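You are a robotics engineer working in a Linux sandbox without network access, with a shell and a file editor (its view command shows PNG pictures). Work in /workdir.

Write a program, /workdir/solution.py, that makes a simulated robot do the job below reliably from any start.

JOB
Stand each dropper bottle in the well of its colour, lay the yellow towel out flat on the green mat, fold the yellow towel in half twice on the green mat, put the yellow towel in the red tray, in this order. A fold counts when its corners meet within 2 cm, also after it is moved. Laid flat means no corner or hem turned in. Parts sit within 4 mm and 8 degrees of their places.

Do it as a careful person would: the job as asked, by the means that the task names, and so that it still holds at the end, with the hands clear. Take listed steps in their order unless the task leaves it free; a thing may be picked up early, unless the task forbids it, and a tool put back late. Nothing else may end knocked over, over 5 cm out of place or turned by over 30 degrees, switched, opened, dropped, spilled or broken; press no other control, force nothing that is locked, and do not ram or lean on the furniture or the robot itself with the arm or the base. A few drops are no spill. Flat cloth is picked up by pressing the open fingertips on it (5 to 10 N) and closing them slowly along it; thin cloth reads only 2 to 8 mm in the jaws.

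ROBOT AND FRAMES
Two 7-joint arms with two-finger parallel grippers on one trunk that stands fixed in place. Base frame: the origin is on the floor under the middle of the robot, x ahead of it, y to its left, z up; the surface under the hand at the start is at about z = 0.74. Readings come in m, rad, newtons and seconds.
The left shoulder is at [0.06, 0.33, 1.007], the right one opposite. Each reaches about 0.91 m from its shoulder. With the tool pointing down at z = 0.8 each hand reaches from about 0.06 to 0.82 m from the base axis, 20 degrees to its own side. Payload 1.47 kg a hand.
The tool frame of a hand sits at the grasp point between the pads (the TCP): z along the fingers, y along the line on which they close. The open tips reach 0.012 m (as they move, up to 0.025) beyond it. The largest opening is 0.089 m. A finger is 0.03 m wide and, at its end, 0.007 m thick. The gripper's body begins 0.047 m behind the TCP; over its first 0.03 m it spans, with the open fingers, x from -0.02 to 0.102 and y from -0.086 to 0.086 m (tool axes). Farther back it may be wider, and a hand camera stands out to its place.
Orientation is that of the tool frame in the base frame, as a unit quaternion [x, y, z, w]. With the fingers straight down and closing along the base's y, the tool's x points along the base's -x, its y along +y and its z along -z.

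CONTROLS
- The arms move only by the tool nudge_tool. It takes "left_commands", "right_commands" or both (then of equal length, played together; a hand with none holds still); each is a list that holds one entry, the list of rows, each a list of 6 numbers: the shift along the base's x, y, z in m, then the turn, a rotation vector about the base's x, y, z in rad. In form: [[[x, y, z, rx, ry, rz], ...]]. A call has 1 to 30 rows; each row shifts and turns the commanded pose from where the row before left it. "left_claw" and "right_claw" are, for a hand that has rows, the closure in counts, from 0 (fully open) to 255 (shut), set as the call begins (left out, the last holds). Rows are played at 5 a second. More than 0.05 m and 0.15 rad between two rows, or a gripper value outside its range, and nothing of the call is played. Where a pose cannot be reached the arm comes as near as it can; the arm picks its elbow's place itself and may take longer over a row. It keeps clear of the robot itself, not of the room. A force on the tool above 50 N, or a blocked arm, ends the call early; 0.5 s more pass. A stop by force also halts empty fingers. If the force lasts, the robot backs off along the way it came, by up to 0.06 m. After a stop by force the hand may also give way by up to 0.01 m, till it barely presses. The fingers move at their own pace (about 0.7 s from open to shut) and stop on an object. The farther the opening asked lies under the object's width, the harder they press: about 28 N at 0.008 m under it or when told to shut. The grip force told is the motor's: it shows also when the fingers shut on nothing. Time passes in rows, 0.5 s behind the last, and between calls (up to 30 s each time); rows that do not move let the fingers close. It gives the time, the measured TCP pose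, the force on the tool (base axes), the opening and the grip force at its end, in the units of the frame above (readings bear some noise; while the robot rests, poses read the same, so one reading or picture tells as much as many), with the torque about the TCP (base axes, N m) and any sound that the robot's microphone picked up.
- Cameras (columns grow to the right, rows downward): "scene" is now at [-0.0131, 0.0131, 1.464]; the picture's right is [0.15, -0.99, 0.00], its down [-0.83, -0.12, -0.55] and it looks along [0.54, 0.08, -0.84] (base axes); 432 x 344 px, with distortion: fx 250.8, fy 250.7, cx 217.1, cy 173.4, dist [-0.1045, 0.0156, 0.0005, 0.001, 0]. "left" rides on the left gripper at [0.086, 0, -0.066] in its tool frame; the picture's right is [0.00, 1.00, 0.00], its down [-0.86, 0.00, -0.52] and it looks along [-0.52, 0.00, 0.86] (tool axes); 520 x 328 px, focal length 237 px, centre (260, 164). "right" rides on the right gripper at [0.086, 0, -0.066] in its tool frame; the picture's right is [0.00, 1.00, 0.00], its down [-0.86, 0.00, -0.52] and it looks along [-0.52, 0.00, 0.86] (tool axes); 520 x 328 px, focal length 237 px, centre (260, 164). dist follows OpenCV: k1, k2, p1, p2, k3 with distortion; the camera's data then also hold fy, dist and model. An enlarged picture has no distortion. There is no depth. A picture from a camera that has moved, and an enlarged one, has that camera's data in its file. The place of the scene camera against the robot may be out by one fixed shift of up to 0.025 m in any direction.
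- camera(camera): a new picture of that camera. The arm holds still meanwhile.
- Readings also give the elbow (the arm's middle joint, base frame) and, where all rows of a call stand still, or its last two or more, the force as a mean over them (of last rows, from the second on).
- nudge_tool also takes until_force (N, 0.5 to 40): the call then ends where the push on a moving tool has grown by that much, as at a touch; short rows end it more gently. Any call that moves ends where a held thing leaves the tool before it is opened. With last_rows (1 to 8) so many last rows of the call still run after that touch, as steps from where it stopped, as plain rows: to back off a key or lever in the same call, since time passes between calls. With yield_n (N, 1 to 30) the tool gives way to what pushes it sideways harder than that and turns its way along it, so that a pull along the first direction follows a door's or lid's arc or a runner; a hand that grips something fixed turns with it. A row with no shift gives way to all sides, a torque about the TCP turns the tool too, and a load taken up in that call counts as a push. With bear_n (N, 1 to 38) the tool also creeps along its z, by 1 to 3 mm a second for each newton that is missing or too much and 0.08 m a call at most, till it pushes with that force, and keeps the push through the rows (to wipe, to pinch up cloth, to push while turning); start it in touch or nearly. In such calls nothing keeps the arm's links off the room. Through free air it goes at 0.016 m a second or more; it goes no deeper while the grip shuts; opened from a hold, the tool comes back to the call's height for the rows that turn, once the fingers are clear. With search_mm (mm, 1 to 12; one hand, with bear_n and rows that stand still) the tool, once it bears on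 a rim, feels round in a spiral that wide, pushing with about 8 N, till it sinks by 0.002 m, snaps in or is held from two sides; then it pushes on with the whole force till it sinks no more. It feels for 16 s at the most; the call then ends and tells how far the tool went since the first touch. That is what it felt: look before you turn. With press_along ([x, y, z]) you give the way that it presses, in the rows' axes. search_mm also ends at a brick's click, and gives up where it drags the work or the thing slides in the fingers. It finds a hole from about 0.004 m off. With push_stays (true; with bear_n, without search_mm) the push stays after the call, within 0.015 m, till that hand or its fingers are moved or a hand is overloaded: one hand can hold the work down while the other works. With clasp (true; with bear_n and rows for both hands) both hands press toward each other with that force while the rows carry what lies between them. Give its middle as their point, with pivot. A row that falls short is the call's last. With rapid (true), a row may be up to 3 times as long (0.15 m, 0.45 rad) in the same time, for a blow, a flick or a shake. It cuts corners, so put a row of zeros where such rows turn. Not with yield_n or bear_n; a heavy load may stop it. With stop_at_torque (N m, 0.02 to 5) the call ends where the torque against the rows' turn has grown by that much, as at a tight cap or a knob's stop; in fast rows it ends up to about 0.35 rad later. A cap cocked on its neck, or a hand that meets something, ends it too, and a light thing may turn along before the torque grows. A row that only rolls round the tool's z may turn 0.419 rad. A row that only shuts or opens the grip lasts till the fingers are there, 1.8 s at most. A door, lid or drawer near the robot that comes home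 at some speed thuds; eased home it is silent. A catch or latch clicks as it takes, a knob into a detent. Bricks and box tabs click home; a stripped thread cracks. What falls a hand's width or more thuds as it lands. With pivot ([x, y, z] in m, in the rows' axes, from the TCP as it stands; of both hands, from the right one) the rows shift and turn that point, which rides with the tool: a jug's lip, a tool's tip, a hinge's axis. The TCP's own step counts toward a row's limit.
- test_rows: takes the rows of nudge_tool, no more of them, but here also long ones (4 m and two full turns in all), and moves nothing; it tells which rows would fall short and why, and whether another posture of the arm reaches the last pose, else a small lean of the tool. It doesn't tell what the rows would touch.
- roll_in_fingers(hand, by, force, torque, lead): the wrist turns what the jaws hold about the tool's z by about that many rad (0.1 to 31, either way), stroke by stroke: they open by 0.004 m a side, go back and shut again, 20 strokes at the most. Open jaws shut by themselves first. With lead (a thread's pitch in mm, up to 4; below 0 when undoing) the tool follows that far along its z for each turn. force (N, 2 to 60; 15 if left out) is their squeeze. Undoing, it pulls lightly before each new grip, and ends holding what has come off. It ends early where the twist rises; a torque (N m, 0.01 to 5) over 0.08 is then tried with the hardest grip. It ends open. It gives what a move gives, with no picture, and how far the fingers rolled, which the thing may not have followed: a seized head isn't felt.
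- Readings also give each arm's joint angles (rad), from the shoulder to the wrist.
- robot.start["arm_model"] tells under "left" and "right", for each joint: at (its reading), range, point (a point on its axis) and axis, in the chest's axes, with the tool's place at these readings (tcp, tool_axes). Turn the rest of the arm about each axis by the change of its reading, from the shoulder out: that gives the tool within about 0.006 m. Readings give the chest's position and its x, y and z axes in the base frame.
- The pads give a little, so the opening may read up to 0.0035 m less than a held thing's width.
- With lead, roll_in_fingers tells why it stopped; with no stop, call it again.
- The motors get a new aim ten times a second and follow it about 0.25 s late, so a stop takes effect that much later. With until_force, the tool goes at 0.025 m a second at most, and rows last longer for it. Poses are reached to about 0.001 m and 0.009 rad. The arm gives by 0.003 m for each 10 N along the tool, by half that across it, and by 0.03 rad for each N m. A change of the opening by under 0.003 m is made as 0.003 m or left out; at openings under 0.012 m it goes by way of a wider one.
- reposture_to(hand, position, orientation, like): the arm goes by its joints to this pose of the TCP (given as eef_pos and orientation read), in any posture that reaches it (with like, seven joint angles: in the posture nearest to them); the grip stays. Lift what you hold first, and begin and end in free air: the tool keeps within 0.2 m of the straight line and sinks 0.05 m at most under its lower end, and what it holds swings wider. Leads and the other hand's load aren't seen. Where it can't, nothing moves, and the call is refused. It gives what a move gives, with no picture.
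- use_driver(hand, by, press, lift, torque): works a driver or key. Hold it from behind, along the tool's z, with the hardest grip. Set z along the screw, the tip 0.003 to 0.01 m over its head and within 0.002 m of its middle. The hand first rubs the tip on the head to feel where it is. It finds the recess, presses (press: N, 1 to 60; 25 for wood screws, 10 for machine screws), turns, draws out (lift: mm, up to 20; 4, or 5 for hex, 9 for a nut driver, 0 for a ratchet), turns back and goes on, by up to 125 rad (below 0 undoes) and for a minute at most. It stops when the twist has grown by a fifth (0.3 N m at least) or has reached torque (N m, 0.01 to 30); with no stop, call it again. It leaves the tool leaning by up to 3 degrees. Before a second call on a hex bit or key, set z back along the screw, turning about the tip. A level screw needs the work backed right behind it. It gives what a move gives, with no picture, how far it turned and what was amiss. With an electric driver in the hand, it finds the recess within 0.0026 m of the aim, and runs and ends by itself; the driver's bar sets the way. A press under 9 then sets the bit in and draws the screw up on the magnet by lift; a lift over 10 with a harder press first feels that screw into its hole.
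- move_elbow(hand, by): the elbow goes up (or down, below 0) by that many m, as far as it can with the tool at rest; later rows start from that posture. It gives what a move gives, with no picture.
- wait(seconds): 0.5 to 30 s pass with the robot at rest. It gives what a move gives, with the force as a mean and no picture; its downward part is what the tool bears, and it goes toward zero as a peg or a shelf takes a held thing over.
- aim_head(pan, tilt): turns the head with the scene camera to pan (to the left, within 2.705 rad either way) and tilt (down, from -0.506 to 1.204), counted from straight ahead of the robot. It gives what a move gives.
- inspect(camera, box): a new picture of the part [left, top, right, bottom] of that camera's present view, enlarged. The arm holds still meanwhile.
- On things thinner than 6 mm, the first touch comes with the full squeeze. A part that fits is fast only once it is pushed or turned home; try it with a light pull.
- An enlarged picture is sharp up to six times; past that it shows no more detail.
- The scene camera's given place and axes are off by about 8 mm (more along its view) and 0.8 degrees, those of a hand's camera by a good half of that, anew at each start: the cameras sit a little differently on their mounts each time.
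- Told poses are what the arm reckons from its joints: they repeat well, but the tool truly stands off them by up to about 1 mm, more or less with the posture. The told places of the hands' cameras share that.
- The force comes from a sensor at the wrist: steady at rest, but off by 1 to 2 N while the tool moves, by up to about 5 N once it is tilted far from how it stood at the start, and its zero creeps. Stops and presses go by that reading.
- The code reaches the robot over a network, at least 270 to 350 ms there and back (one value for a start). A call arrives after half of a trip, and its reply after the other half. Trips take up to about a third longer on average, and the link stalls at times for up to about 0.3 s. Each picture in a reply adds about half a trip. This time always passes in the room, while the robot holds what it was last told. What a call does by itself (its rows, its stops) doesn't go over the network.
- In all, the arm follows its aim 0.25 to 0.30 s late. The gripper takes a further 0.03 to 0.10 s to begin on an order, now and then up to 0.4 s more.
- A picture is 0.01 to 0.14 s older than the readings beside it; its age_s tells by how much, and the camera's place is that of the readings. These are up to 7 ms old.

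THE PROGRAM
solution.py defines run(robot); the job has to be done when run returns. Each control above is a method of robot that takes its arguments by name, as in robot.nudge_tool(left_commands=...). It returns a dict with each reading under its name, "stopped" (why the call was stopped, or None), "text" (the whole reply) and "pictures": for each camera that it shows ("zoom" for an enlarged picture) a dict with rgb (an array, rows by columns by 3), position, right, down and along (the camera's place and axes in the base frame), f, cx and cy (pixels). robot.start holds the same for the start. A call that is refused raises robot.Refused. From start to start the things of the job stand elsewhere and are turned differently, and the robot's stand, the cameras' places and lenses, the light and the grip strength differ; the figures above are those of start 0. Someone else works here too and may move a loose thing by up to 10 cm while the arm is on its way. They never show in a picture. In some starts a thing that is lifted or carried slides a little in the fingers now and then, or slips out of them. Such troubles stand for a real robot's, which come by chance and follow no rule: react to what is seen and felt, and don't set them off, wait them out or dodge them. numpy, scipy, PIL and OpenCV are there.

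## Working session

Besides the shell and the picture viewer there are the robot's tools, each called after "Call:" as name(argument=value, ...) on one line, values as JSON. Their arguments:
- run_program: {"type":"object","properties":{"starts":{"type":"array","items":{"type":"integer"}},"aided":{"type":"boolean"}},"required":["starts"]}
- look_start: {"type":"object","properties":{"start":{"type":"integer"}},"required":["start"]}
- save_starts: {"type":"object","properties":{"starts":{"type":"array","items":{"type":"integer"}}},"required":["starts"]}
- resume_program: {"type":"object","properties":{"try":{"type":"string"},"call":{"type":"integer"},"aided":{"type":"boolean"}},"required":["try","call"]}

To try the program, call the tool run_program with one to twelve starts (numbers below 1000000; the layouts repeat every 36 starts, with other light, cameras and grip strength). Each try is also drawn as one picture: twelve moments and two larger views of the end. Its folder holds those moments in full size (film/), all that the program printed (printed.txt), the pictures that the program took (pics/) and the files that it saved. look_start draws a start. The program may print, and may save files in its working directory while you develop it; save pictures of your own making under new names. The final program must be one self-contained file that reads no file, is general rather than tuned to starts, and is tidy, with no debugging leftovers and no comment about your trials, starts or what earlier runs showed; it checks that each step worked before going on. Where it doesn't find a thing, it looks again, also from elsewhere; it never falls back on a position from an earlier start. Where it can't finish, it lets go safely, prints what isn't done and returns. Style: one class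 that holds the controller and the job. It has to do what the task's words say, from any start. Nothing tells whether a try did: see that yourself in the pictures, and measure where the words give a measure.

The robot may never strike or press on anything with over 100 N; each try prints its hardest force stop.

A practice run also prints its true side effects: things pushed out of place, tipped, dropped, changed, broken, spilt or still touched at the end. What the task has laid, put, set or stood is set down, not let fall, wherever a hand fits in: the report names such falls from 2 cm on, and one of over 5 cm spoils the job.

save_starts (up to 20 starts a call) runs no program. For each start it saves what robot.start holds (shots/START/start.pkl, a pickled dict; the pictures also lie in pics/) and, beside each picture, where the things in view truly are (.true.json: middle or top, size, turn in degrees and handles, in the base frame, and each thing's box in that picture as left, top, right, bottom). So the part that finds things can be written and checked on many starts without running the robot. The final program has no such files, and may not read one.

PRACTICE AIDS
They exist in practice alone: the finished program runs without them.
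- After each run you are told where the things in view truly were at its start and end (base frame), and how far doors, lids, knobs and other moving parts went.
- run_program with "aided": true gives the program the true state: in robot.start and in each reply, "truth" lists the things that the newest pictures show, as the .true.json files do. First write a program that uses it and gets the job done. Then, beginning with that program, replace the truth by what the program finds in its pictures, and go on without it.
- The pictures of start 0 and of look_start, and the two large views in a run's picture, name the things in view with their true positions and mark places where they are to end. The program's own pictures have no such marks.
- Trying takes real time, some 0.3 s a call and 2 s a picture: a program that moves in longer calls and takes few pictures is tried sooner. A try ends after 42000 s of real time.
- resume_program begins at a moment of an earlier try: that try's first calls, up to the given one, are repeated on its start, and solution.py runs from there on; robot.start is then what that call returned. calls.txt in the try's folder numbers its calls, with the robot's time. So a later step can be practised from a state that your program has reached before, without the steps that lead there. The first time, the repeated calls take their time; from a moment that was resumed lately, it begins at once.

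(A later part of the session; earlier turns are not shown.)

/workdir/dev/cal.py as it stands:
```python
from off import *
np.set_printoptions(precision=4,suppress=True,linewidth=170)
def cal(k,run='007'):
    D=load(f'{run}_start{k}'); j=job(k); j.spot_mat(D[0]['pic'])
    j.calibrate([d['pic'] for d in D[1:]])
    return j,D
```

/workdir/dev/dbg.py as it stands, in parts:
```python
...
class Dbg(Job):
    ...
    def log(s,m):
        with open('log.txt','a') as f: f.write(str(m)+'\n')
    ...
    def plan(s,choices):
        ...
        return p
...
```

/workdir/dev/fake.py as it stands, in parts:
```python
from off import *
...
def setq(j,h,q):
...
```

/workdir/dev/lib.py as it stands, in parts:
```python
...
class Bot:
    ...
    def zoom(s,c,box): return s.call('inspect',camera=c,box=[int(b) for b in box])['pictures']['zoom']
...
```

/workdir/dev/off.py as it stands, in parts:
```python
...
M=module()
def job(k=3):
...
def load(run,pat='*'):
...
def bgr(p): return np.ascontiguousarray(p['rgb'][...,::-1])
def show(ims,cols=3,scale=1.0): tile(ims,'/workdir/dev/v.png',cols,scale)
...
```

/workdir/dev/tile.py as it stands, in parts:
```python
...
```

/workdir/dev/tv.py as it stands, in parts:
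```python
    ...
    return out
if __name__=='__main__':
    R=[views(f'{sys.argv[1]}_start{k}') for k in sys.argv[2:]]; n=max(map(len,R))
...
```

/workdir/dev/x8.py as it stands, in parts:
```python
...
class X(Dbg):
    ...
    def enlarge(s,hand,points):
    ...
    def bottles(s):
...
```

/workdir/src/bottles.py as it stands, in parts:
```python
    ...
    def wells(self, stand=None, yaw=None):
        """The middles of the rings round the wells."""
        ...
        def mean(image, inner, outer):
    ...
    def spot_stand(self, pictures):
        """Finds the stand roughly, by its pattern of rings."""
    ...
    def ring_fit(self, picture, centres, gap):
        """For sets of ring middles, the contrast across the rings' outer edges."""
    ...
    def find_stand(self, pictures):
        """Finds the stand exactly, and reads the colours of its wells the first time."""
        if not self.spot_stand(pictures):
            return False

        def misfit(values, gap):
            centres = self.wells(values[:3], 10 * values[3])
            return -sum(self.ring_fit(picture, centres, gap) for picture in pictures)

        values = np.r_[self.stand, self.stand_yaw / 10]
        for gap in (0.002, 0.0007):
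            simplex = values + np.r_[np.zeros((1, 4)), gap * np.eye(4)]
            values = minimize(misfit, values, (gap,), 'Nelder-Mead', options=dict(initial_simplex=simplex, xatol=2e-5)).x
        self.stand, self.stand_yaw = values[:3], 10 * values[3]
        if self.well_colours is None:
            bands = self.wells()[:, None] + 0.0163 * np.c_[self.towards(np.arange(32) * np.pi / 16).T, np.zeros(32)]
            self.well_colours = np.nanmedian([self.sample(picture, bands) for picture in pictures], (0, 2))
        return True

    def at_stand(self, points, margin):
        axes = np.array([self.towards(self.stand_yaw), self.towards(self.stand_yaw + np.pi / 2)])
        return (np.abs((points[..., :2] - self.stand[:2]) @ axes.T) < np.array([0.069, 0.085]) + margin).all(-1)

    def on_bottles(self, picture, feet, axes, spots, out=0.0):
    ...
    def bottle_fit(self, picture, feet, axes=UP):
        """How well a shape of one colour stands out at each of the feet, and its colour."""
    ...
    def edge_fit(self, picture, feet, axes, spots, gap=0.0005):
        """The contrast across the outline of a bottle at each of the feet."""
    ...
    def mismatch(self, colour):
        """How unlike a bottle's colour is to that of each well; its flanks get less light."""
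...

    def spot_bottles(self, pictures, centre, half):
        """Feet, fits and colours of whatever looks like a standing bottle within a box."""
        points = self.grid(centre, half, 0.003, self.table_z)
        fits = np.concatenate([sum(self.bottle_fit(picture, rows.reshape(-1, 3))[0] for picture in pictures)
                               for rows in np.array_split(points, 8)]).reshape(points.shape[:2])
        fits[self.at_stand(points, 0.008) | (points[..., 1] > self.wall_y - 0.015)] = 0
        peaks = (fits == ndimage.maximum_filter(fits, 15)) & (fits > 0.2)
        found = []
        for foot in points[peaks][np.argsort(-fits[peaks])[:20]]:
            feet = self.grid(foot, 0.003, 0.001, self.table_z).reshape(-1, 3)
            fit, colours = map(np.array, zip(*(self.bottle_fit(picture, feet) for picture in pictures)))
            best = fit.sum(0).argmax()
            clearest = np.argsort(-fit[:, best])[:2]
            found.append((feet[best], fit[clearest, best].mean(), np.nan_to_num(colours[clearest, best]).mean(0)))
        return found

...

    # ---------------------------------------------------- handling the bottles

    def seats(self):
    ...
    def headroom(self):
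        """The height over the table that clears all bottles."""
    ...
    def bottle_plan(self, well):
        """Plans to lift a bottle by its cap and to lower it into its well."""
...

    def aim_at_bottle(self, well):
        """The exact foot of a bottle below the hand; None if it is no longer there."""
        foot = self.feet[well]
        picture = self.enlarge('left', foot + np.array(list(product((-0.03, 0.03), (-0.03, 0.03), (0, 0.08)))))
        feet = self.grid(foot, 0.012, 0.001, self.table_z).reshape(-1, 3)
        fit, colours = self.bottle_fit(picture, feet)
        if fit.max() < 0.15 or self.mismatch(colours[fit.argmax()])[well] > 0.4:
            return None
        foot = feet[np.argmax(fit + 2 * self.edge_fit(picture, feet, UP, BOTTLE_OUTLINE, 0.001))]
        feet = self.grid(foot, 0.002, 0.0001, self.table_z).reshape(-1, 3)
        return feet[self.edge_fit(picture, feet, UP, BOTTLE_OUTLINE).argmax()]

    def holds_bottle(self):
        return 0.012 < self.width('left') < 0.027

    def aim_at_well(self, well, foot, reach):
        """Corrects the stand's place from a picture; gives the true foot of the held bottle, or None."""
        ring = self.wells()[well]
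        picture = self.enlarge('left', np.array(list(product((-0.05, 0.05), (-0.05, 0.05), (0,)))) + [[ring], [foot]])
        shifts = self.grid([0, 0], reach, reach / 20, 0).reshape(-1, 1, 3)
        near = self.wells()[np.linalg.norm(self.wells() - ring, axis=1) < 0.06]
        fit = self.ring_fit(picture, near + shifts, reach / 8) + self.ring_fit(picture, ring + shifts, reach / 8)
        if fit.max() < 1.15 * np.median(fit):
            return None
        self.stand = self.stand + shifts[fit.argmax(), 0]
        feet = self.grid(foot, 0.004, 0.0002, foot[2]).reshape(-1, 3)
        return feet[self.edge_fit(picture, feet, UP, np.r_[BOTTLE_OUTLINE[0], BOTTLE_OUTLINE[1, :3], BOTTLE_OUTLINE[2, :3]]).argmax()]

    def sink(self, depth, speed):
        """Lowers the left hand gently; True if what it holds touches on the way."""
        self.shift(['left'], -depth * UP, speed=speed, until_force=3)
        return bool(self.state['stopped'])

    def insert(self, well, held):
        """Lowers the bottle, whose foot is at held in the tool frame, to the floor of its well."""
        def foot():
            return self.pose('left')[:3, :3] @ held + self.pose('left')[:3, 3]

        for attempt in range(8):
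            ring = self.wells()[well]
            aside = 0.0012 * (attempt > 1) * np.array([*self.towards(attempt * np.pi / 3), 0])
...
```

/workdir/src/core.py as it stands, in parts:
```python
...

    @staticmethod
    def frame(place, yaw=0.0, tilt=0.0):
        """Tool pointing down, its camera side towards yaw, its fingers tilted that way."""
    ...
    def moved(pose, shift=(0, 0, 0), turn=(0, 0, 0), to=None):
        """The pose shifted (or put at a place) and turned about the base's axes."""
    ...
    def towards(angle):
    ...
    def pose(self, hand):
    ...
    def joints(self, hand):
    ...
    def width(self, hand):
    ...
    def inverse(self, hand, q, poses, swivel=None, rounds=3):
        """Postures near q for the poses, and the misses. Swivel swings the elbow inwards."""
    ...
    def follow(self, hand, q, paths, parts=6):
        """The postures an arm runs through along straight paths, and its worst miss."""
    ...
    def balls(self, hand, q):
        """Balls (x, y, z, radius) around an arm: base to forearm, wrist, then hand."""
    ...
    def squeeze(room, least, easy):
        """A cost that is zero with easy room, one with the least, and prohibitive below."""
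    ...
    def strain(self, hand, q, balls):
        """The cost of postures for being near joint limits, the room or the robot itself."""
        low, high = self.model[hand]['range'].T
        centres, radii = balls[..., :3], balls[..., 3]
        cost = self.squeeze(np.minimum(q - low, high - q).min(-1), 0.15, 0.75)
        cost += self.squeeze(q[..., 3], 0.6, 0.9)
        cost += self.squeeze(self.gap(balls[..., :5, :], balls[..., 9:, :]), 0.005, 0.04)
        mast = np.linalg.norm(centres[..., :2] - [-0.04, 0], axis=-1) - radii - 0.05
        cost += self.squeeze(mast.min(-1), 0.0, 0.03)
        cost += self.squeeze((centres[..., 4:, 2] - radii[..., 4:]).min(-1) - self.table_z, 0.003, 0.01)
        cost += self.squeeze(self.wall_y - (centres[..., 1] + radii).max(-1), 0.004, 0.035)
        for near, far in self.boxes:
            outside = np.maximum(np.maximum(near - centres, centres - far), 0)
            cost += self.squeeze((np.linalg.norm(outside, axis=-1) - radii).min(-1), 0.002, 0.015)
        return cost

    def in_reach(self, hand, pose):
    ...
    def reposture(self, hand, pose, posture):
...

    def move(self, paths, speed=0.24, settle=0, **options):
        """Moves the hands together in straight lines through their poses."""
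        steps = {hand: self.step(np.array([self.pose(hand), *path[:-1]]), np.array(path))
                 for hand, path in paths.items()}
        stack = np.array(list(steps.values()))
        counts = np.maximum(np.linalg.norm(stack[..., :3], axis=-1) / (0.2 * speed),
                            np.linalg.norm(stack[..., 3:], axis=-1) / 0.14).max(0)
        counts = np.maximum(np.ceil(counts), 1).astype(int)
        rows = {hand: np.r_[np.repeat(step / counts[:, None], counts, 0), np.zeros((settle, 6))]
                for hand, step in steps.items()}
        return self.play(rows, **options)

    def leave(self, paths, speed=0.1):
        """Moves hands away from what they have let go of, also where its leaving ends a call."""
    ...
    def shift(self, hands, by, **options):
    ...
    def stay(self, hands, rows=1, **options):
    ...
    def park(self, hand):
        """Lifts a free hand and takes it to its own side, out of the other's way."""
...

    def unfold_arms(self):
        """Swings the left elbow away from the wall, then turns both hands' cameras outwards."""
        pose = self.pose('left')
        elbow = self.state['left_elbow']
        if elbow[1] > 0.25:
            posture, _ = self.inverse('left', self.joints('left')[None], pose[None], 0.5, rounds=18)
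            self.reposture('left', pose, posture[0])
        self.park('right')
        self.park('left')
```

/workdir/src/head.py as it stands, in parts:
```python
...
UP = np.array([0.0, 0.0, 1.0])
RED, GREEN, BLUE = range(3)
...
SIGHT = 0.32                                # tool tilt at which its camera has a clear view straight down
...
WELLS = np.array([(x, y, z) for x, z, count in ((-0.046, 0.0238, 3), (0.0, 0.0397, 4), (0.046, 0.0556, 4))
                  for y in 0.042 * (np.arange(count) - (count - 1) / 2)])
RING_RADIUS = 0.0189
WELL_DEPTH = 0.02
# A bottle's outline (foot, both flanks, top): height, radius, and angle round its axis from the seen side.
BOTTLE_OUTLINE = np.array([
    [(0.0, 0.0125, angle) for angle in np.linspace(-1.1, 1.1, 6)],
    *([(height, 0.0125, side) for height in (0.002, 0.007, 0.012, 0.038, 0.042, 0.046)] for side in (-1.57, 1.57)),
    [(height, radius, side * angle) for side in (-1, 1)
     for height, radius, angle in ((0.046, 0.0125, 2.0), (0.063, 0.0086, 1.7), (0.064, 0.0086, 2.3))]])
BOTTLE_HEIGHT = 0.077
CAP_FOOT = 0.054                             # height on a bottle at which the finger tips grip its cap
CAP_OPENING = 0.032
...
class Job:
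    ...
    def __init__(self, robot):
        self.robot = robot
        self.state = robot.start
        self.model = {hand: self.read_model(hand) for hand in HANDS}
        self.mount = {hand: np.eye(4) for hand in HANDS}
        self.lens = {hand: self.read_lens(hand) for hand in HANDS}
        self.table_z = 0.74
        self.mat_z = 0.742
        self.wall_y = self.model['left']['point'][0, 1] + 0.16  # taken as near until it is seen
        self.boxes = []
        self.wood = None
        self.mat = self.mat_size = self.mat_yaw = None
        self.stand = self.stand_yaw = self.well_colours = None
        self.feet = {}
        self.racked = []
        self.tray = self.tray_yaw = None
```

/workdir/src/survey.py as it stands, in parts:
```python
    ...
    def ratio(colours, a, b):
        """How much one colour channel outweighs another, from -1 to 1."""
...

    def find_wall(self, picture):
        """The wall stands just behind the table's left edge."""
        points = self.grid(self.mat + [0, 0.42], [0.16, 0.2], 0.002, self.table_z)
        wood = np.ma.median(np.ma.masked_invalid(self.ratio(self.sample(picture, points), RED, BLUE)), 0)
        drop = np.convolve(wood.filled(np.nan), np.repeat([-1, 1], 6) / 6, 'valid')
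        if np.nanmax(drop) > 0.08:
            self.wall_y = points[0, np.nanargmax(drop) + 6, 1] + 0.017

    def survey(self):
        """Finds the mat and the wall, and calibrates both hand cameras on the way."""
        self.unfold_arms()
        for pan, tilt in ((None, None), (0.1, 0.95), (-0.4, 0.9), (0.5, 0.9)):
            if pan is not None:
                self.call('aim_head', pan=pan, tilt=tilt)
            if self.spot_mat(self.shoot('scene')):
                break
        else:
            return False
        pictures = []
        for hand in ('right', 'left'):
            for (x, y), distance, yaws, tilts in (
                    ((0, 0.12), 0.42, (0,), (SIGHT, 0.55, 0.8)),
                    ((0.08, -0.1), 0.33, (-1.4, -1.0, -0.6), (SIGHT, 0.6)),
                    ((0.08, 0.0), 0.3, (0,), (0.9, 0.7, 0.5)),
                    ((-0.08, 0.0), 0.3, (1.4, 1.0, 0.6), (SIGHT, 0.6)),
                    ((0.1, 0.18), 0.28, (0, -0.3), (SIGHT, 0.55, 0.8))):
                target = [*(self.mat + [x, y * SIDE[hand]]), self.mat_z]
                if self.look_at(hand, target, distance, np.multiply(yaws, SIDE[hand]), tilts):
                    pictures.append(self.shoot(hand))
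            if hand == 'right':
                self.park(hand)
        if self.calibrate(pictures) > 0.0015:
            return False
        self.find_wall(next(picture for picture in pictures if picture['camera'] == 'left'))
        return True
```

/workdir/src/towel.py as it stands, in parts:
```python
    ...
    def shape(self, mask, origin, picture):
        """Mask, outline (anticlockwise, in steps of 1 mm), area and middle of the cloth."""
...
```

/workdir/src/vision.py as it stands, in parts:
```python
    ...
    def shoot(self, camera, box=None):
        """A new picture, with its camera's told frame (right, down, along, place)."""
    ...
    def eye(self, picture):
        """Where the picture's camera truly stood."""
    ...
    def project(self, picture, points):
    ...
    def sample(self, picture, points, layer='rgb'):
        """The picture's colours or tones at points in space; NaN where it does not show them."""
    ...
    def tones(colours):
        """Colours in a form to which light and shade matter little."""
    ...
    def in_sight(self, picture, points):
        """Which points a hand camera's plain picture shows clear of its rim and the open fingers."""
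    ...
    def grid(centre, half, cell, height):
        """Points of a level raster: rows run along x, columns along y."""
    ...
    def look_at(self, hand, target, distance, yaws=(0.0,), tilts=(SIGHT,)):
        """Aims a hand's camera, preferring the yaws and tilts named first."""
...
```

View /workdir/runs/026_start10/film.png

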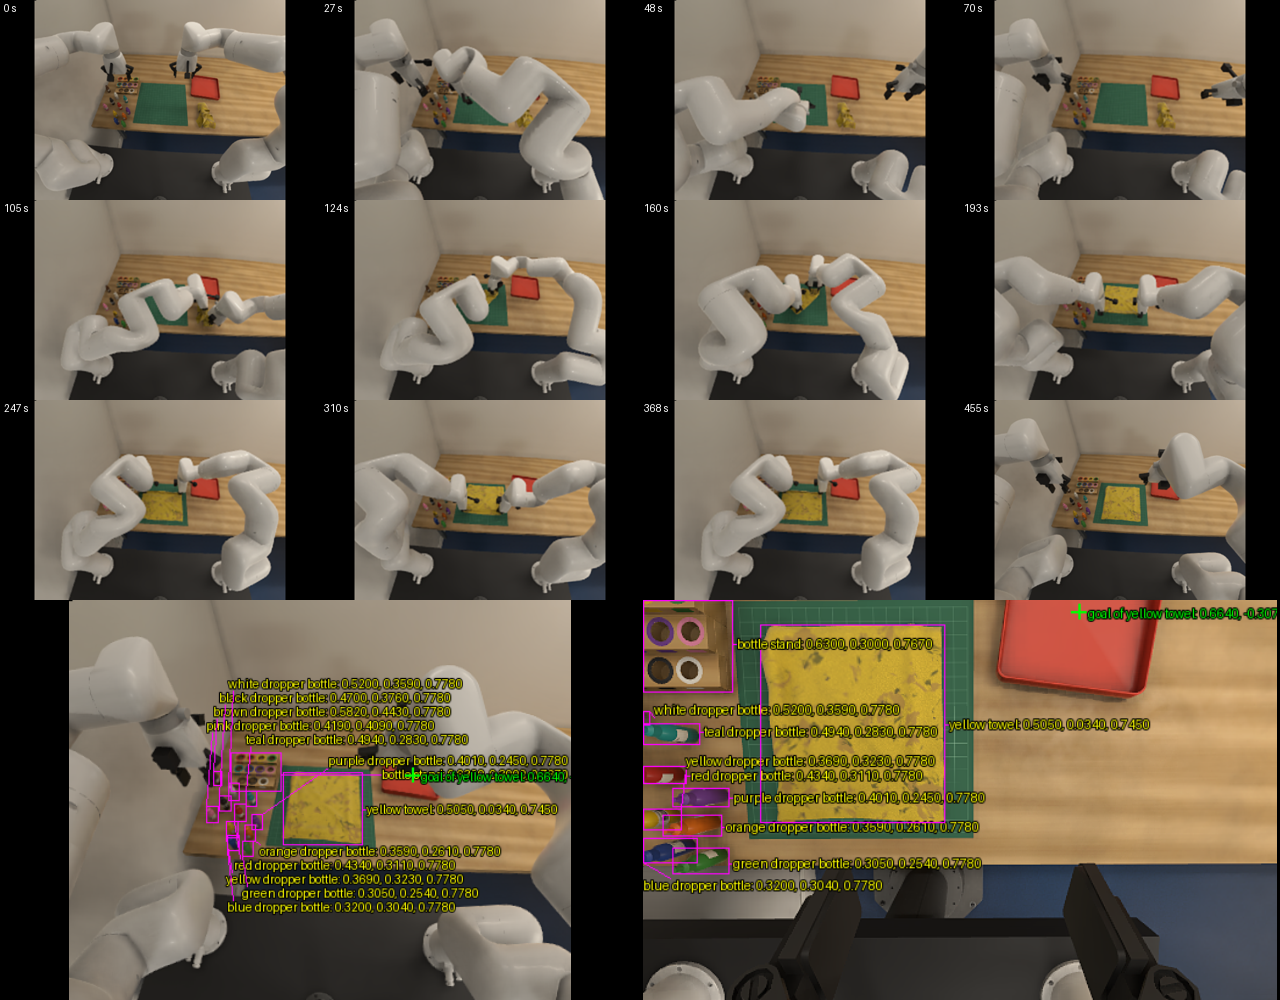

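```bash
cd /workdir/dev; cat > t.py <<'E'
from off import *
from fake import *
D=load('026_start18'); d=[d for d in D if d['n']==36][0]
j=job(18); j.state=dict(d['state']); j.mat=d['mat']; j.mount=d['mount']; j.wall_y=j.mat[1]+0.473; j.mat_z=.742
def enter(plan,opening=None):
    o=plan['left']; q0=j.joints('left'); 
    e=o['entry']; print('joints' if o['by_joints'] else 'rows',o['index'],round(o['cost'],2),np.round(o['posture'],2),'gap',np.round(j.wall_y-(e[...,1]+e[...,3]).max(-1),3))
    if not o['by_joints']:
        tr,_=j.follow('left',q0[None],np.array([[j.pose('left'),o['path'][0]]]),10); print(np.round(tr[0][:,:4],2).tolist())
    setq(j,'left',o['posture']); return True
j.enter=enter
c=j.mat+[-0.06,0.3]
for distance, yaws, tilts in ((0.36, (1.4, 1.1, 0.8), (0.8, 0.6, 1.0)), (0.4, (0, -0.3, 0.3), (0.1, M.SIGHT, 0.6)),(0.33, (0.4, 0.1, 0.8), (0.7, 0.5, 0.9))):
    j.look_at('left',[*c,.77],distance,yaws,tilts)
E
python3 t.py; ls ../runs/026_start18/pics | head -50 | tr '\n' ' '; cat ../runs/026_start18/pics/$(ls ../runs/026_start18/pics | grep json | tail -1) | head -c 600
```

```text
rows 0 0.04 [-1.83 -1.16  1.71  1.26  0.34  1.5   1.51] gap [0.102 0.102 0.102 0.102 0.102 0.102 0.102 0.102 0.102 0.102 0.102]
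[[-2.21, -1.26, 1.95, 1.14], [-2.16, -1.24, 1.92, 1.18], [-2.11, -1.23, 1.9, 1.21], [-2.06, -1.21, 1.87, 1.24], [-2.02, -1.2, 1.84, 1.26], [-1.98, -1.19, 1.82, 1.27], [-1.94, -1.18, 1.8, 1.28], [-1.91, -1.18, 1.77, 1.28], [-1.88, -1.17, 1.75, 1.28], [-1.85, -1.16, 1.73, 1.27], [-1.83, -1.16, 1.71, 1.26]]
rows 0 0.15 [-2.45 -0.54  2.12  1.23  0.48  1.5  -0.25] gap [0.102 0.102 0.102 0.102 0.102 0.102 0.102 0.102 0.102 0.102 0.089]
[[-1.83, -1.16, 1.71, 1.26], [-1.77, -1.07, 1.7, 1.4], [-1.75, -0.98, 1.7, 1.51], [-1.74, -0.89, 1.7, 1.58], [-1.75, -0.79, 1.71, 1.62], [-1.78, -0.69, 1.73, 1.64], [-1.85, -0.6, 1.78, 1.62], [-1.95, -0.53, 1.85, 1.58], [-2.1, -0.49, 1.93, 1.5], [-2.27, -0.5, 2.03, 1.39], [-2.45, -0.54, 2.12, 1.23]]
joints 0 0.37 [-0.89 -0.71  1.18  2.59  0.57  0.34  0.28] gap [0.089 0.102 0.102 0.102 0.102 0.102 0.102 0.096 0.088 0.08  0.073]
000_left.json 000_left.png 000_right.json 000_right.png 000_scene.json 000_scene.png 001_left.json 001_left.png 002_right.json 002_right.png 007_scene.json 007_scene.png 009_right.json 009_right.png 012_right.json 012_right.png 016_right.json 016_right.png 018_right.json 018_right.png 021_right.json 021_right.png 025_left.json 025_left.png 027_left.json 027_left.png 031_left.json 031_left.png 035_left.json 035_left.png 037_left.json 037_left.png 041_zoom.json 041_zoom.png 045_zoom.json 045_zoom.png 047_left.json 047_left.png 050_left.json 050_left.png 055_zoom.json 055_zoom.png 056_left.json 056_left.png 061_left.json 061_left.png 064_left.json 064_left.png 067_left.json 067_left.png {"position": [0.8605, 0.3629, 0.9599], "right": [-0.0035, -1.0, 0.0024], "down": [-0.9992, 0.0035, 0.0394], "along": [-0.0394, -0.0022, -0.9992], "f": 237.2, "cx": 260.0, "cy": 164.0, "age_s": 0.054}
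```

```bash
cd /workdir; grep -h "aim \|racked\|FAILED [a-z]" runs/026_start{5,8,18,23}/log.txt | cut -c1-130; ls runs/026_start{5,8,18,23}/*.pkl | wc -l; cat dev/tb.py | head -30
```

```text
[49 t=85 r=245] aim white err [-1.9  1. ] coarse [-3.1 -2.1] tilt 0.01
[79 t=130 r=392] FAILED white {'name': 'white dropper bottle', 'centre': [0.478, 0.26, 0.807], 'size': [0.025, 0.025, 0.077], 'yaw
[42 t=80 r=218] aim white err [-1.2  0.7] coarse [-4.8  5.5] tilt 0.00
[52 t=99 r=278] racked white [ 2.6 -0.2 44.8] tilt 0
[54 t=102 r=287] aim black err [-1.4  0.8] coarse [-0.8 -0.5] tilt 0.00
[84 t=147 r=436] FAILED black {'name': 'black dropper bottle', 'centre': [0.678, 0.302, 0.807], 'size': [0.025, 0.025, 0.077], 'ya
[44 t=85 r=236] aim white NONE coarse [-277.5 -139.5] tilt 0.25
[44 t=85 r=236] FAILED white {'name': 'white dropper bottle', 'centre': [0.758, 0.415, 0.778], 'size': [0.025, 0.025, 0.077], 'yaw
[57 t=108 r=294] aim white NONE coarse [-277.5 -141.5] tilt 0.25
[57 t=108 r=294] FAILED white {'name': 'white dropper bottle', 'centre': [0.758, 0.415, 0.778], 'size': [0.025, 0.025, 0.077], 'ya
[70 t=131 r=355] aim black err [-0.2  0.1] coarse [-2.5 -0.5] tilt 0.25
[81 t=149 r=411] racked black [-0.   0.4 44.2] tilt 0
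[83 t=152 r=422] aim brown err [ 1.4 -0.8] coarse [ 3.5 -2.5] tilt 0.50
[94 t=172 r=487] racked brown [-0.7  0.4 44.2] tilt 0
[96 t=174 r=495] aim pink err [-0.2 -0.2] coarse [-1.5  1.5] tilt 0.50
[107 t=194 r=555] racked pink [-0.4 -0.9 44.3] tilt 0
[109 t=197 r=565] aim purple err [ 3.2 -0.5] coarse [ 1.5 -1.5] tilt 0.50
[123 t=221 r=639] racked purple [-0.7  0.7 44.3] tilt 0
[125 t=224 r=648] aim blue err [-0.  -0.3] coarse [-0.5 -0.5] tilt 0.50
[135 t=244 r=709] racked blue [ 0.4  0.7 44.3] tilt 0
[137 t=247 r=717] aim teal err [ 1.4 -0.3] coarse [ 1.5 -2.5] tilt 0.50
[167 t=296 r=865] FAILED teal {'name': 'teal dropper bottle', 'centre': [0.827, 0.362, 0.822], 'size': [0.025, 0.025, 0.077], 'yaw
[41 t=73 r=205] aim white err [-1.5 -1.1] coarse [-0.5  2. ] tilt 0.00
[71 t=119 r=360] FAILED white {'name': 'white dropper bottle', 'centre': [0.727, 0.257, 0.807], 'size': [0.025, 0.025, 0.077], 'ya
41
from cal import *
import time
for k in (5,18,23):
    j,D=cal(k); T=D[-1]['truth']; j.wall_y=j.mat[1]+.475
    S=[d['pic'] for d in D if 'stand' in d['file']]; B=[d['pic'] for d in D if 'bottles' in d['file']]
    t=time.time(); ok=j.find_stand(S[:2]); print(k,ok,j.stand,j.stand_yaw,T['bottle stand']['centre'],round(time.time()-t,1))
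    t=time.time(); F=j.spot_bottles(S[:1]+B[:2],j.mat+[0.05,0.28],[0.3,0.2]); print(round(time.time()-t,1))
    N={n.split()[0]:np.array(v['centre']) for n,v in T.items() if 'dropper' in n}
    names='white black brown pink purple blue teal green yellow orange red'.split()
    for f,fit,c in F[:14]:
        n=min(N,key=lambda n:np.linalg.norm(N[n][:2]-f[:2])); d=j.mismatch(c); o=np.argsort(d)
        print(f'  {n:7s} err {(f[:2]-N[n][:2])*1000} fit {fit:.2f} -> {names[o[0]]} {d[o[0]]:.2f} {names[o[1]]} {d[o[1]]:.2f}')
    m=j.match_bottles(F,list(range(11))); print({names[w]:round(1000*np.linalg.norm(f[:2]-N[names[w]][:2]),1) for w,f in m.items()})
    for p in (D[-1]['pic'],D[-1]['zoom']):
        f=np.array([*N['red' if k!=23 else 'pink'][:2],j.table_z]); feet=j.grid(f,0.004,0.0002,j.table_z).reshape(-1,3)
        fit=j.edge_fit(p,feet,M.UP,M.BOTTLE_OUTLINE); c=j.bottle_fit(p,feet)[0]; print('   close',fit.max().round(2),(feet[fit.argmax()]-f)[:2]*1000,c.max().round(2),(feet[c.argmax()]-f)[:2]*1000)
```

```bash
cd /workdir/dev; cat > tz.py <<'E'
from off import *
import re
NAMES='white black brown pink purple blue teal green yellow orange red'.split()
def cases(tag='026',starts=(5,8,18,23)):
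    out=[]
    for k in starts:
        D={d['n']:d for d in load(f'{tag}_start{k}','zoom')}
        for l in open(f'/workdir/runs/{tag}_start{k}/log.txt'):
            m=re.match(r'\[(\d+) .*\] aim (\w+) err',l)
            if m:
                d=D[int(m[1])]; j=job(k%36); j.mount=d['mount']; j.mat=d['mat']
                out.append((j,d['pic'],np.array([*d['truth'][m[2]+' dropper bottle']['centre'][:2],0.74]),f'{k} {m[2]}'))
    return out
if __name__=='__main__':
    ims=[]
    for j,p,f,name in cases():
        im=bgr(p).copy()
        for h,r in ((0,.0125),(.046,.0125),(.052,.009),(.064,.0086),(.066,.0037),(.077,.0028)):
            a=np.arange(24)*np.pi/12; P=j.project(p,f+np.c_[r*np.cos(a),r*np.sin(a),np.full(24,h)])
            for q in P: cv2.circle(im,tuple(int(round(v)) for v in q),0,(0,255,0),-1)
        c=j.project(p,f+[0,0,.04]).astype(int); im=cv2.copyMakeBorder(im,100,100,100,100,0)[c[1]:c[1]+200,c[0]+10:c[0]+190]
        im=cv2.resize(im,None,fx=1.6,fy=1.6); cv2.putText(im,name,(3,14),0,.5,(255,255,255)); ims.append(im)
    show(ims,5,1)
E
python3 tz.py
```

```text
(no output)
```

View /workdir/dev/v.png

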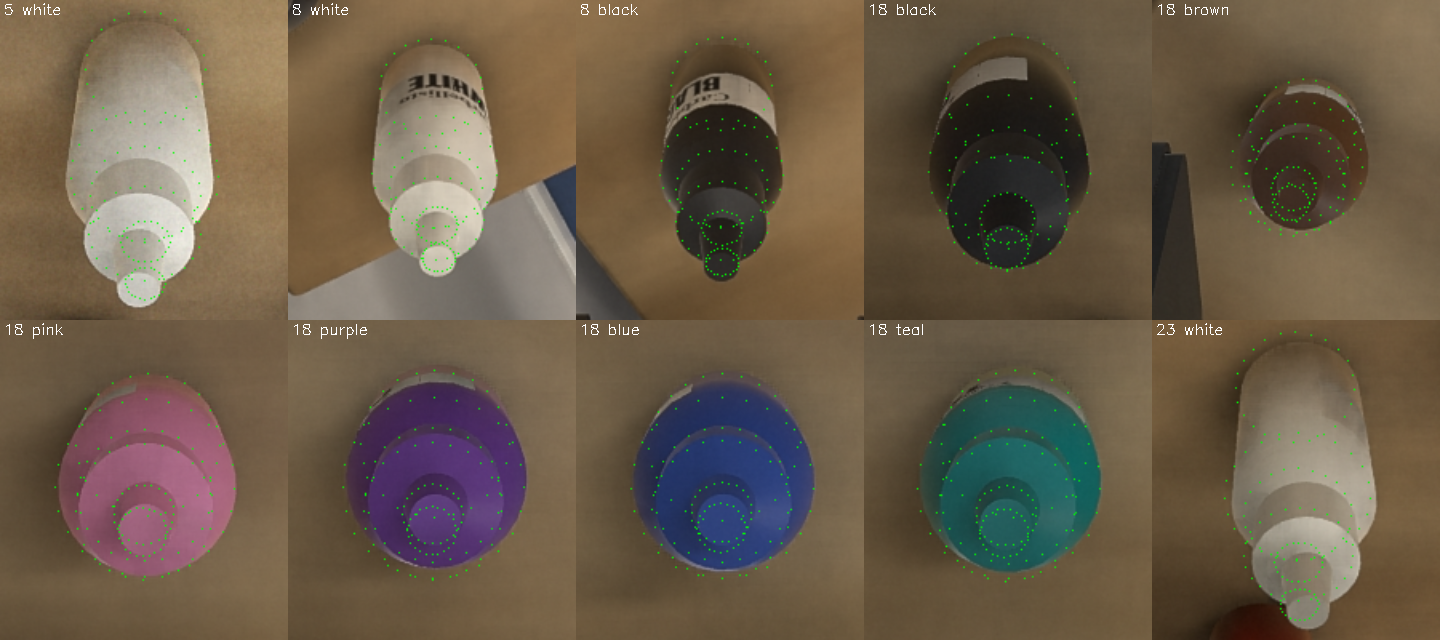

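```bash
cd /workdir/dev; cat > t.py <<'E'
from tz import *
ring=lambda h,r,n:[(h,r,a) for a in np.arange(n)*2*np.pi/n]
fl=[(h,.0125,s*a) for s in (-1,1) for h,a in ((.012,1.57),(.03,1.57),(.04,1.57),(.046,1.57),(.046,1.9),(.046,1.3))]
for name,spots in (('old',M.BOTTLE_OUTLINE),('cap',ring(.064,.0086,24)+ring(.077,.003,10)),('cap+fl',ring(.064,.0086,24)+ring(.077,.003,10)+fl),('cap+out',ring(.064,.0086,24)+ring(.077,.003,10)+[tuple(s) for s in M.BOTTLE_OUTLINE.reshape(-1,3)])):
    R=[]
    for j,p,f,nm in cases():
        feet=j.grid(f,0.012,0.001,.74).reshape(-1,3); fit,_=j.bottle_fit(p,feet)
        g=feet[np.argmax(fit+2*j.edge_fit(p,feet,M.UP,spots,0.001))]
        feet=j.grid(g,0.002,0.0001,.74).reshape(-1,3); e=j.edge_fit(p,feet,M.UP,spots,0.0004); g=feet[e.argmax()]
        R.append(np.round((g-f)[:2]*1000,1).tolist())
    print(name,R)
E
python3 t.py
```

```text
old [[-1.3, 1.0], [-0.8, 0.5], [-1.0, 0.6], [-1.1, -0.1], [-1.8, -4.3], [-0.1, -0.2], [1.4, -0.5], [0.8, -0.3], [-2.3, 0.4], [-1.6, -1.2]]
cap [[-1.1, 0.9], [-0.6, 0.5], [-0.8, 0.6], [0.3, -0.1], [1.6, -0.9], [0.2, -0.1], [1.2, -0.4], [0.8, -0.3], [1.0, -0.3], [-1.5, -1.2]]
cap+fl [[-1.1, 0.9], [-0.6, 0.4], [-0.8, 0.6], [0.3, 0.0], [1.6, -0.8], [0.3, -0.2], [1.2, -0.4], [0.8, -0.2], [1.0, -0.3], [-1.5, -1.2]]
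cap+out [[-1.2, 1.0], [-0.6, 0.5], [-0.8, 0.6], [0.2, 0.0], [1.6, -0.8], [0.1, -0.2], [1.2, -0.4], [0.8, -0.3], [1.1, -0.3], [-1.5, -1.2]]
```

```bash
cd /workdir; cp -r src dev/src_026; python3 - <<'E'
import re
def sub(path,old,new,count=1):
    s=open(path).read(); assert old in s,(path,old[:60]); open(path,'w').write(s.replace(old,new,count))
# ---- head
sub('src/head.py','WELL_DEPTH = 0.02','WELL_DEPTH = 0.016\nSTAND_HALF = np.array([0.069, 0.085])')
sub('src/head.py','BOTTLE_HEIGHT = 0.077','''BOTTLE_FLANKS = np.array([(height, 0.0125, side) for height in np.linspace(0.012, 0.046, 8) for side in (-1.57, 1.57)])
BOTTLE_TOP = np.array([(height, radius, angle) for height, radius, count in ((0.064, 0.0086, 24), (0.077, 0.003, 10))
                       for angle in np.arange(count) * 2 * np.pi / count])
BOTTLE_HEIGHT = 0.077''')
sub('src/head.py','''        self.boxes = []
''','''        self.front_x = 0.0
        self.boxes = {}                                          # to keep clear of: centre, yaw, half sides, height
''')
sub('src/head.py','''        self.racked = []
''','''        self.refuted = []
        self.racked = []
''')
# ---- core
sub('src/core.py','''    @staticmethod
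    def tip_reach''','''    def beyond(self, points, centre, yaw, half):
        """How far points lie outside a level rectangle, along each of its two axes."""
        axes = np.array([self.towards(yaw), self.towards(yaw + np.pi / 2)])
        return np.abs((points[..., :2] - centre[:2]) @ axes.T) - half

    @staticmethod
    def tip_reach''')
sub('src/core.py','''        for near, far in self.boxes:
            outside = np.maximum(np.maximum(near - centres, centres - far), 0)
            cost += self.squeeze((np.linalg.norm(outside, axis=-1) - radii).min(-1), 0.002, 0.015)
        return cost
''','''        cost += self.squeeze(self.elbow_room(balls), 0.012, 0.06)
        for *rectangle, height in self.boxes.values():
            outside = np.concatenate([self.beyond(centres, *rectangle), centres[..., 2:] - self.table_z - height], -1)
            cost += self.squeeze((np.linalg.norm(np.maximum(outside, 0), axis=-1) - radii).min(-1), 0.002, 0.015)
        return cost

    def elbow_room(self, balls):
        """How far an elbow stays from the wall; it swings unforeseeably once over the shoulder."""
        limit = min(self.wall_y, self.model['left']['point'][0, 1] + 0.17)
        return limit - (balls[..., 5:9, 1] + balls[..., 5:9, 3]).max(-1)
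''')
sub('src/core.py','''    def move(self, paths, speed=0.24, settle=0, **options):
        """Moves the hands together in straight lines through their poses."""
''','''    def shun_wall(self, path):
        """Swings the left elbow inwards first where a path would take it close to the wall."""
        pose, now = self.pose('left'), self.joints('left')[None]
        for swivel in (None, 0.5, 0.8, 1.1):
            posture = now if swivel is None else self.inverse('left', now, pose[None], swivel, rounds=18)[0]
            trail, _ = self.follow('left', posture, np.array([[pose, *path]]))
            if self.elbow_room(self.balls('left', trail)).min() > 0.005:
                if swivel is not None:
                    self.reposture('left', pose, posture[0])
                return

    def move(self, paths, speed=0.24, settle=0, **options):
        """Moves the hands together in straight lines through their poses."""
        if 'left' in paths and self.pose('left')[2, 3] > self.table_z + 0.07 and self.width('left') != 0.0168:
            self.shun_wall(paths['left'])
''')
sub('src/core.py'," and self.width('left') != 0.0168:"," and not self.holds_bottle():")
s=open('src/core.py').read(); i=s.index('    def unfold_arms'); open('src/core.py','w').write(s[:i]+'''    def unfold_arms(self):
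        """Swings the left elbow away from the wall, then turns both hands' cameras outwards."""
        self.shun_wall([self.moved(self.pose('left'), [0, 0.02, 0])])
        self.park('right')
        self.park('left')
''')
# ---- survey
s=open('src/survey.py').read(); i=s.index('    def find_wall'); k=s.index('    def survey(self)')
s=s[:i]+'''    def table_edge(self, pictures, way):
        """How far from the mat's middle the table ends in a direction; None if no end shows."""
        runs = np.arange(self.mat_size.max() / 2 + 0.004, 0.62, 0.002)
        places = self.mat + runs[:, None, None] * way + np.linspace(-0.15, 0.15, 31)[:, None] * [-way[1], way[0]]
        points = np.concatenate([places, np.full(places.shape[:2] + (1,), self.table_z)], -1)
        wood = np.hstack([np.where(self.in_sight(picture, points), self.ratio(self.sample(picture, points), RED, BLUE), np.nan)
                          for picture in pictures])
        wood = np.ma.median(np.ma.masked_invalid(wood), 1).filled(np.nan)
        drop = np.nan_to_num(np.convolve(wood, np.repeat([-1, 1], 6) / 6, 'valid'))
        return runs[drop.argmax() + 6] if drop.max() > 0.08 else None

'''+s[k:]
s=s.replace("""        self.find_wall(next(picture for picture in pictures if picture['camera'] == 'left'))
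""","""        left, front = (self.table_edge(pictures, np.array(way)) for way in ((0, 1), (-1, 0)))
        if left:
            self.wall_y = self.mat[1] + left + 0.017
        self.front_x = self.mat[0] - (front or self.mat_size[0] / 2)
""").replace('Finds the mat and the wall,','Finds the mat, the wall and the table\'s front,')
open('src/survey.py','w').write(s)
# ---- bottles
P='src/bottles.py'
sub(P,'''            centres = self.wells(values[:3], 10 * values[3])''','''            centres = self.wells([*values[:2], self.table_z], 10 * values[2])''')
sub(P,'''        values = np.r_[self.stand, self.stand_yaw / 10]
        for gap in (0.002, 0.0007):
            simplex = values + np.r_[np.zeros((1, 4)), gap * np.eye(4)]''','''        values = np.r_[self.stand[:2], self.stand_yaw / 10]
        for gap in (0.002, 0.0007):
            simplex = values + np.r_[np.zeros((1, 3)), gap * np.eye(3)]''')
sub(P,'''        self.stand, self.stand_yaw = values[:3], 10 * values[3]
        if self.well_colours is None:
            bands = self.wells()[:, None] + 0.0163 * np.c_[self.towards(np.arange(32) * np.pi / 16).T, np.zeros(32)]
            self.well_colours = np.nanmedian([self.sample(picture, bands) for picture in pictures], (0, 2))
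        return True
''','''        self.stand, self.stand_yaw = np.array([*values[:2], self.table_z]), 10 * values[2]
        return True

    def ring_colours(self, pictures):
        """The colours that the pictures show on the rings; NaN where they show none."""
        bands = self.wells()[:, None] + 0.0163 * np.c_[self.towards(np.arange(32) * np.pi / 16).T, np.zeros(32)]
        colours = np.hstack([self.sample(picture, bands) for picture in pictures])
        return np.ma.median(np.ma.masked_invalid(colours), 1).filled(np.nan)
''')
sub(P,'Finds the stand exactly, and reads the colours of its wells the first time.','Finds the stand exactly.')
sub(P,'''        axes = np.array([self.towards(self.stand_yaw), self.towards(self.stand_yaw + np.pi / 2)])
        return (np.abs((points[..., :2] - self.stand[:2]) @ axes.T) < np.array([0.069, 0.085]) + margin).all(-1)
''','''        return (self.beyond(points, self.stand, self.stand_yaw, STAND_HALF) < margin).all(-1)
''')
s=open(P).read()
i=s.index('    def spot_bottles'); k=s.index('    # ---------------------------------------------------- handling the bottles')
s=s[:i]+'''    def spot_bottles(self, pictures, points):
        """Feet, fits and colours of whatever looks like a standing bottle on a raster, in the two clearest views."""
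        for picture in pictures:
            if 'fits' not in picture:
                picture['fits'] = np.concatenate([self.bottle_fit(picture, rows.reshape(-1, 3))[0]
                                                  for rows in np.array_split(points, 12)]).reshape(points.shape[:2])
        fits = np.sort([ndimage.maximum_filter(picture['fits'], 2) for picture in pictures], 0)[-2:].sum(0)
        fits[self.at_stand(points, 0.008) | (points[..., 1] > self.wall_y - 0.015) | (points[..., 0] < self.front_x)] = 0
        for foot in self.refuted:
            fits[np.linalg.norm(points - foot, axis=-1) < 0.012] = 0
        found = []
        while len(found) < 22 and fits.max() > 0.3:
            foot = points[np.unravel_index(fits.argmax(), fits.shape)]
            fits[np.linalg.norm(points - foot, axis=-1) < 0.023] = 0
            feet = self.grid(foot, 0.004, 0.001, self.table_z).reshape(-1, 3)
            fit, colours = map(np.array, zip(*(self.bottle_fit(picture, feet) for picture in pictures)))
            best = np.sort(fit, 0)[-2:].sum(0).argmax()
            clearest = np.argsort(-fit[:, best])[:2]
            found.append((feet[best], fit[clearest, best].mean(), np.nan_to_num(colours[clearest, best]).mean(0)))
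        return found

    def match_bottles(self, found, wells):
        """The foot of the bottle for each of the wells that one is found for."""
        if not found:
            return {}
        costs = np.array([self.mismatch(colour)[wells] - fit for _, fit, colour in found])
        return {wells[k]: found[i][0] for i, k in zip(*linear_sum_assignment(np.minimum(costs, 0.0))) if costs[i, k] < 0.0}

    def survey_stand(self):
        """Finds the stand, looks at it closely from two sides, and reads its wells' colours the first time."""
        for offset in ((0.1, 0.25), (-0.1, 0.25), (0.25, 0.1), (0.0, 0.0)):
            if (self.look_at('left', [*(self.mat + offset), self.table_z], 0.36, (0, 0.4), (SIGHT, 0.55, 0.8))
                    and self.spot_stand([self.shoot('left')])):
                pictures = []
                for yaws, tilts in (((0, 0.4), (SIGHT, 0.55, 0.8)), ((1.0, 0.6, 1.4), (0.7, 0.9, 0.5))):
                    if self.look_at('left', self.stand + 0.04 * UP, 0.26, yaws, tilts):
                        pictures.append(self.enlarge('left', self.stand + 1.6 * (self.wells() - self.stand)))
                if pictures and self.find_stand(pictures):
                    if self.well_colours is None:
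                        self.well_colours = self.ring_colours(pictures)
                    return True
        return False

    def survey_bottles(self, wells):
        """Looks for the bottles of these wells, from more and more places while some are missing."""
        side, near, over = ((1.4, 1.1, 0.8), (0.8, 0.6, 1.0)), ((0.3, 0.0, 0.7), (0.8, 0.6, 1.0)), ((0, 0.4), (-0.1, 0.1, SIGHT))
        views = [((-0.06, 0.3), 0.36, side), ((-0.08, 0.28), 0.33, near), ((0.08, 0.37), 0.3, near),
                 ((-0.14, 0.3), 0.3, over), ((0.06, 0.38), 0.32, side), ((-0.18, 0.3), 0.3, side),
                 ((0.0, 0.05), 0.36, near), ((0.0, 0.05), 0.36, side), ((0.25, 0.25), 0.34, near), ((0.22, 0.3), 0.34, side)]
        points, pictures = self.grid(self.mat + [0.05, 0.17], [0.33, 0.3], 0.003, self.table_z), []
        self.feet = {}
        for offset, distance, aims in views:
            if self.look_at('left', [*(self.mat + offset), self.table_z + 0.03], distance, *aims):
                pictures.append(self.shoot('left'))
                if len(pictures) > 2:
                    self.feet = self.match_bottles(self.spot_bottles(pictures, points), wells)
                    if len(self.feet) == len(wells):
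                        return

'''+s[k:]
i=s.index('    def aim_at_bottle')
s=s[:i]+'''    def aim_at_bottle(self, well):
        """The exact foot of a bottle below the hand; None if it is no longer there."""
        foot = self.feet[well]
        picture = self.enlarge('left', foot + np.array(list(product((-0.03, 0.03), (-0.03, 0.03), (0, 0.08)))))
        feet = self.grid(foot, 0.012, 0.001, self.table_z).reshape(-1, 3)
        fit, colours = self.bottle_fit(picture, feet)
        if fit.max() < 0.15 or self.mismatch(colours[fit.argmax()])[well] > 0.4:
            return None
        spots = np.r_[BOTTLE_TOP, BOTTLE_FLANKS]
        foot = feet[np.argmax(fit + 2 * self.edge_fit(picture, feet, UP, spots, 0.001))]
        feet = self.grid(foot, 0.002, 0.0001, self.table_z).reshape(-1, 3)
        return feet[self.edge_fit(picture, feet, UP, spots, 0.0004).argmax()]

    def holds_bottle(self):
        return 0.012 < self.width('left') < 0.027 and self.state['left_grip_force'] > 5

    def held_foot(self):
        return self.pose('left')[:3, :3] @ self.held + self.pose('left')[:3, 3]

    def aim_at_well(self, well, reach):
        """Corrects the stand's place from a picture of a well, and gives the picture; None if the stand has moved."""
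        ring = self.wells()[well]
        picture = self.enlarge('left', np.array(list(product((-0.05, 0.05), (-0.05, 0.05), (0,)))) + [[ring], [self.held_foot()]])
        shifts = self.grid([0, 0], reach, reach / 20, 0).reshape(-1, 1, 3)
        near = np.linalg.norm(self.wells() - ring, axis=1) < 0.06
        fit = self.ring_fit(picture, self.wells()[near] + shifts, reach / 8) + self.ring_fit(picture, ring + shifts, reach / 8)
        self.stand = self.stand + shifts[fit.argmax(), 0]
        unlike = np.linalg.norm(self.tones(self.ring_colours([picture])) - self.tones(self.well_colours), axis=1)
        self.watch_well(fit.max() / np.median(fit), unlike[near])
        return picture if fit.max() > 1.1 * np.median(fit) and np.sort(unlike[near])[:2].mean() < 0.35 else None

    def sink(self, depth, speed):
        """Lowers the left hand gently; True if what it holds touches on the way."""
        self.shift(['left'], -depth * UP, speed=speed, until_force=3)
        return bool(self.state['stopped'])

    def insert(self, well):
        """Lowers the held bottle to the floor of its well, feeling round for it if it meets the rim."""
        self.shift(['left'], self.wells()[well] + 0.008 * UP - self.held_foot(), speed=0.15, settle=1)
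        picture = self.aim_at_well(well, 0.004)
        if picture is None:
            return False
        across = self.pose('left')[:3, 1]
        ahead, offsets = np.cross(across, UP), np.linspace(-0.0025, 0.0025, 26)
        self.held[1] += offsets[self.edge_fit(picture, self.held_foot() + offsets[:, None] * across, UP, BOTTLE_FLANKS).argmax()]
        ring = self.wells()[well]
        for x, y in ((0, 0), (1, 0), (-1, 0), (0, 1), (0, -1), (2, 0), (-2, 0)):
            over = self.moved(self.pose('left'), ring + 0.0025 * (x * ahead + y * across) - self.held_foot())
            self.move({'left': [self.moved(over, 0.008 * UP)]}, speed=0.05)
            if not self.sink(0.014, 0.012) and not self.sink(WELL_DEPTH - 0.009, 0.025):
                self.sink(0.012, 0.008)
            if not self.holds_bottle():
                return False
            if self.held_foot()[2] < ring[2] - 0.5 * WELL_DEPTH:
                return True
            self.shift(['left'], (ring[2] + 0.008 - self.held_foot()[2]) * UP, speed=0.05)
        return False

    def release_bottle(self):
        self.stay(['left'], opening=CAP_OPENING)
        rise = max(self.table_z + self.headroom() - self.held_foot()[2] - 0.04, 0.03)
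        self.leave({'left': [self.moved(self.pose('left'), rise * UP)]})

    def set_bottle_down(self):
        """Stands the held bottle on a free spot of the mat, to take it anew."""
        self.shift(['left'], (self.table_z + self.headroom() - self.held_foot()[2]) * UP, speed=0.1)
        pose, foot = self.pose('left'), self.held_foot()
        for offset in ((-0.08, 0.08), (0.0, 0.08), (-0.08, 0.0), (0.0, 0.0), (0.08, 0.08), (0.08, 0.0)):
            spot = np.array([*(self.mat + offset), foot[2]])
            path = [self.moved(pose, spot - foot + height * UP) for height in (0, self.mat_z + 0.012 - foot[2])]
            if (all(np.linalg.norm((other - spot)[:2]) > 0.06 for other in self.feet.values())
                    and self.follow('left', self.joints('left')[None], np.array([[pose, *path]]))[1][0] < 0.002):
                self.move({'left': path}, speed=0.15)
                break
        self.sink(self.held_foot()[2] - self.table_z + 0.01, 0.012)
        self.release_bottle()

    def rack_bottle(self, well, plan):
        """Takes a bottle to its well; False if that fails on the way."""
        if not self.enter(plan, CAP_OPENING):
            return False
        path, foot = plan['left']['path'], self.aim_at_bottle(well)
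        if foot is None:
            self.refuted.append(self.feet[well])
            return False
        grip, lifted = (self.moved(pose, foot - self.feet[well]) for pose in path[1:3])
        if not self.move({'left': [self.moved(grip, 0.03 * UP), grip]}, speed=0.1, settle=1):
            return False
        self.stay(['left'], opening=0.01)
        self.held = (foot - self.pose('left')[:3, 3]) @ self.pose('left')[:3, :3] * [1, 0, 1]
        if not (self.holds_bottle() and self.move({'left': [lifted, path[3]]}, speed=0.2, settle=1)
                and self.holds_bottle() and self.aim_at_well(well, 0.006) and self.insert(well)):
            return False
        self.racked.append(well)
        del self.feet[well]
        self.release_bottle()
        return True

    def filled_wells(self):
        """The wells in which a bottle of their colour is seen to stand."""
        pictures = []
        for yaws in ((0.0, 0.3), (1.0, 0.7, 1.3)):
            if self.look_at('left', self.stand + 0.08 * UP, 0.26, yaws, (0.45, SIGHT, 0.6, 0.8)):
                pictures.append(self.enlarge('left', self.stand + 1.7 * (self.wells() - self.stand) + [[0 * UP], [0.06 * UP]]))
        filled = []
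        for well, seat in enumerate(self.seats()):
            feet = self.grid(seat, 0.004, 0.0005, seat[2]).reshape(-1, 3)
            for picture in pictures:
                fit = self.edge_fit(picture, feet, UP, BOTTLE_TOP)
                colour = self.bottle_fit(picture, feet[[fit.argmax()]])[1][0]
                self.watch_filled(well, fit.max() / np.median(fit), self.mismatch(colour))
                if fit.max() > 1.2 * np.median(fit) and self.mismatch(colour)[well] < 0.4:
                    filled.append(well)
                    break
        return filled

    def rack_bottles(self):
        """Stands all bottles in their wells, looking anew whenever something fails."""
        for _ in range(10):
            if not self.survey_stand():
                return False
            self.survey_bottles([well for well in range(len(WELLS)) if well not in self.racked])
            while self.feet:
                well, plan = next(((well, plan) for well in sorted(self.feet) if (plan := self.bottle_plan(well))), (0, None))
                if plan is None or not self.rack_bottle(well, plan):
                    break
            if self.holds_bottle():
                self.set_bottle_down()
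            self.rise(['left'])
            if len(self.racked) == len(WELLS):
                self.racked = self.filled_wells()
                if len(self.racked) == len(WELLS):
                    return True
        return False
'''
open(P,'w').write(s)
sub('src/head.py','''        self.racked = []
''','''        self.racked = []
        self.held = None                                         # the held bottle's foot, in the tool frame
''')
E
grep -n "grip_force" runs/026_start18/log.txt | head -3; python3 - <<'E'
import pickle,glob
for f in sorted(glob.glob('/workdir/runs/026_start18/d*zoom.pkl'))[3:9]:
    s=pickle.load(open(f,'rb'))['state']; print(s['left_width'],s['left_grip_force'])
E
```

```text
0.0323 0.0
0.0319 0.1
0.0168 21.9
0.0315 0.1
0.0168 22.0
0.0315 0.0
```

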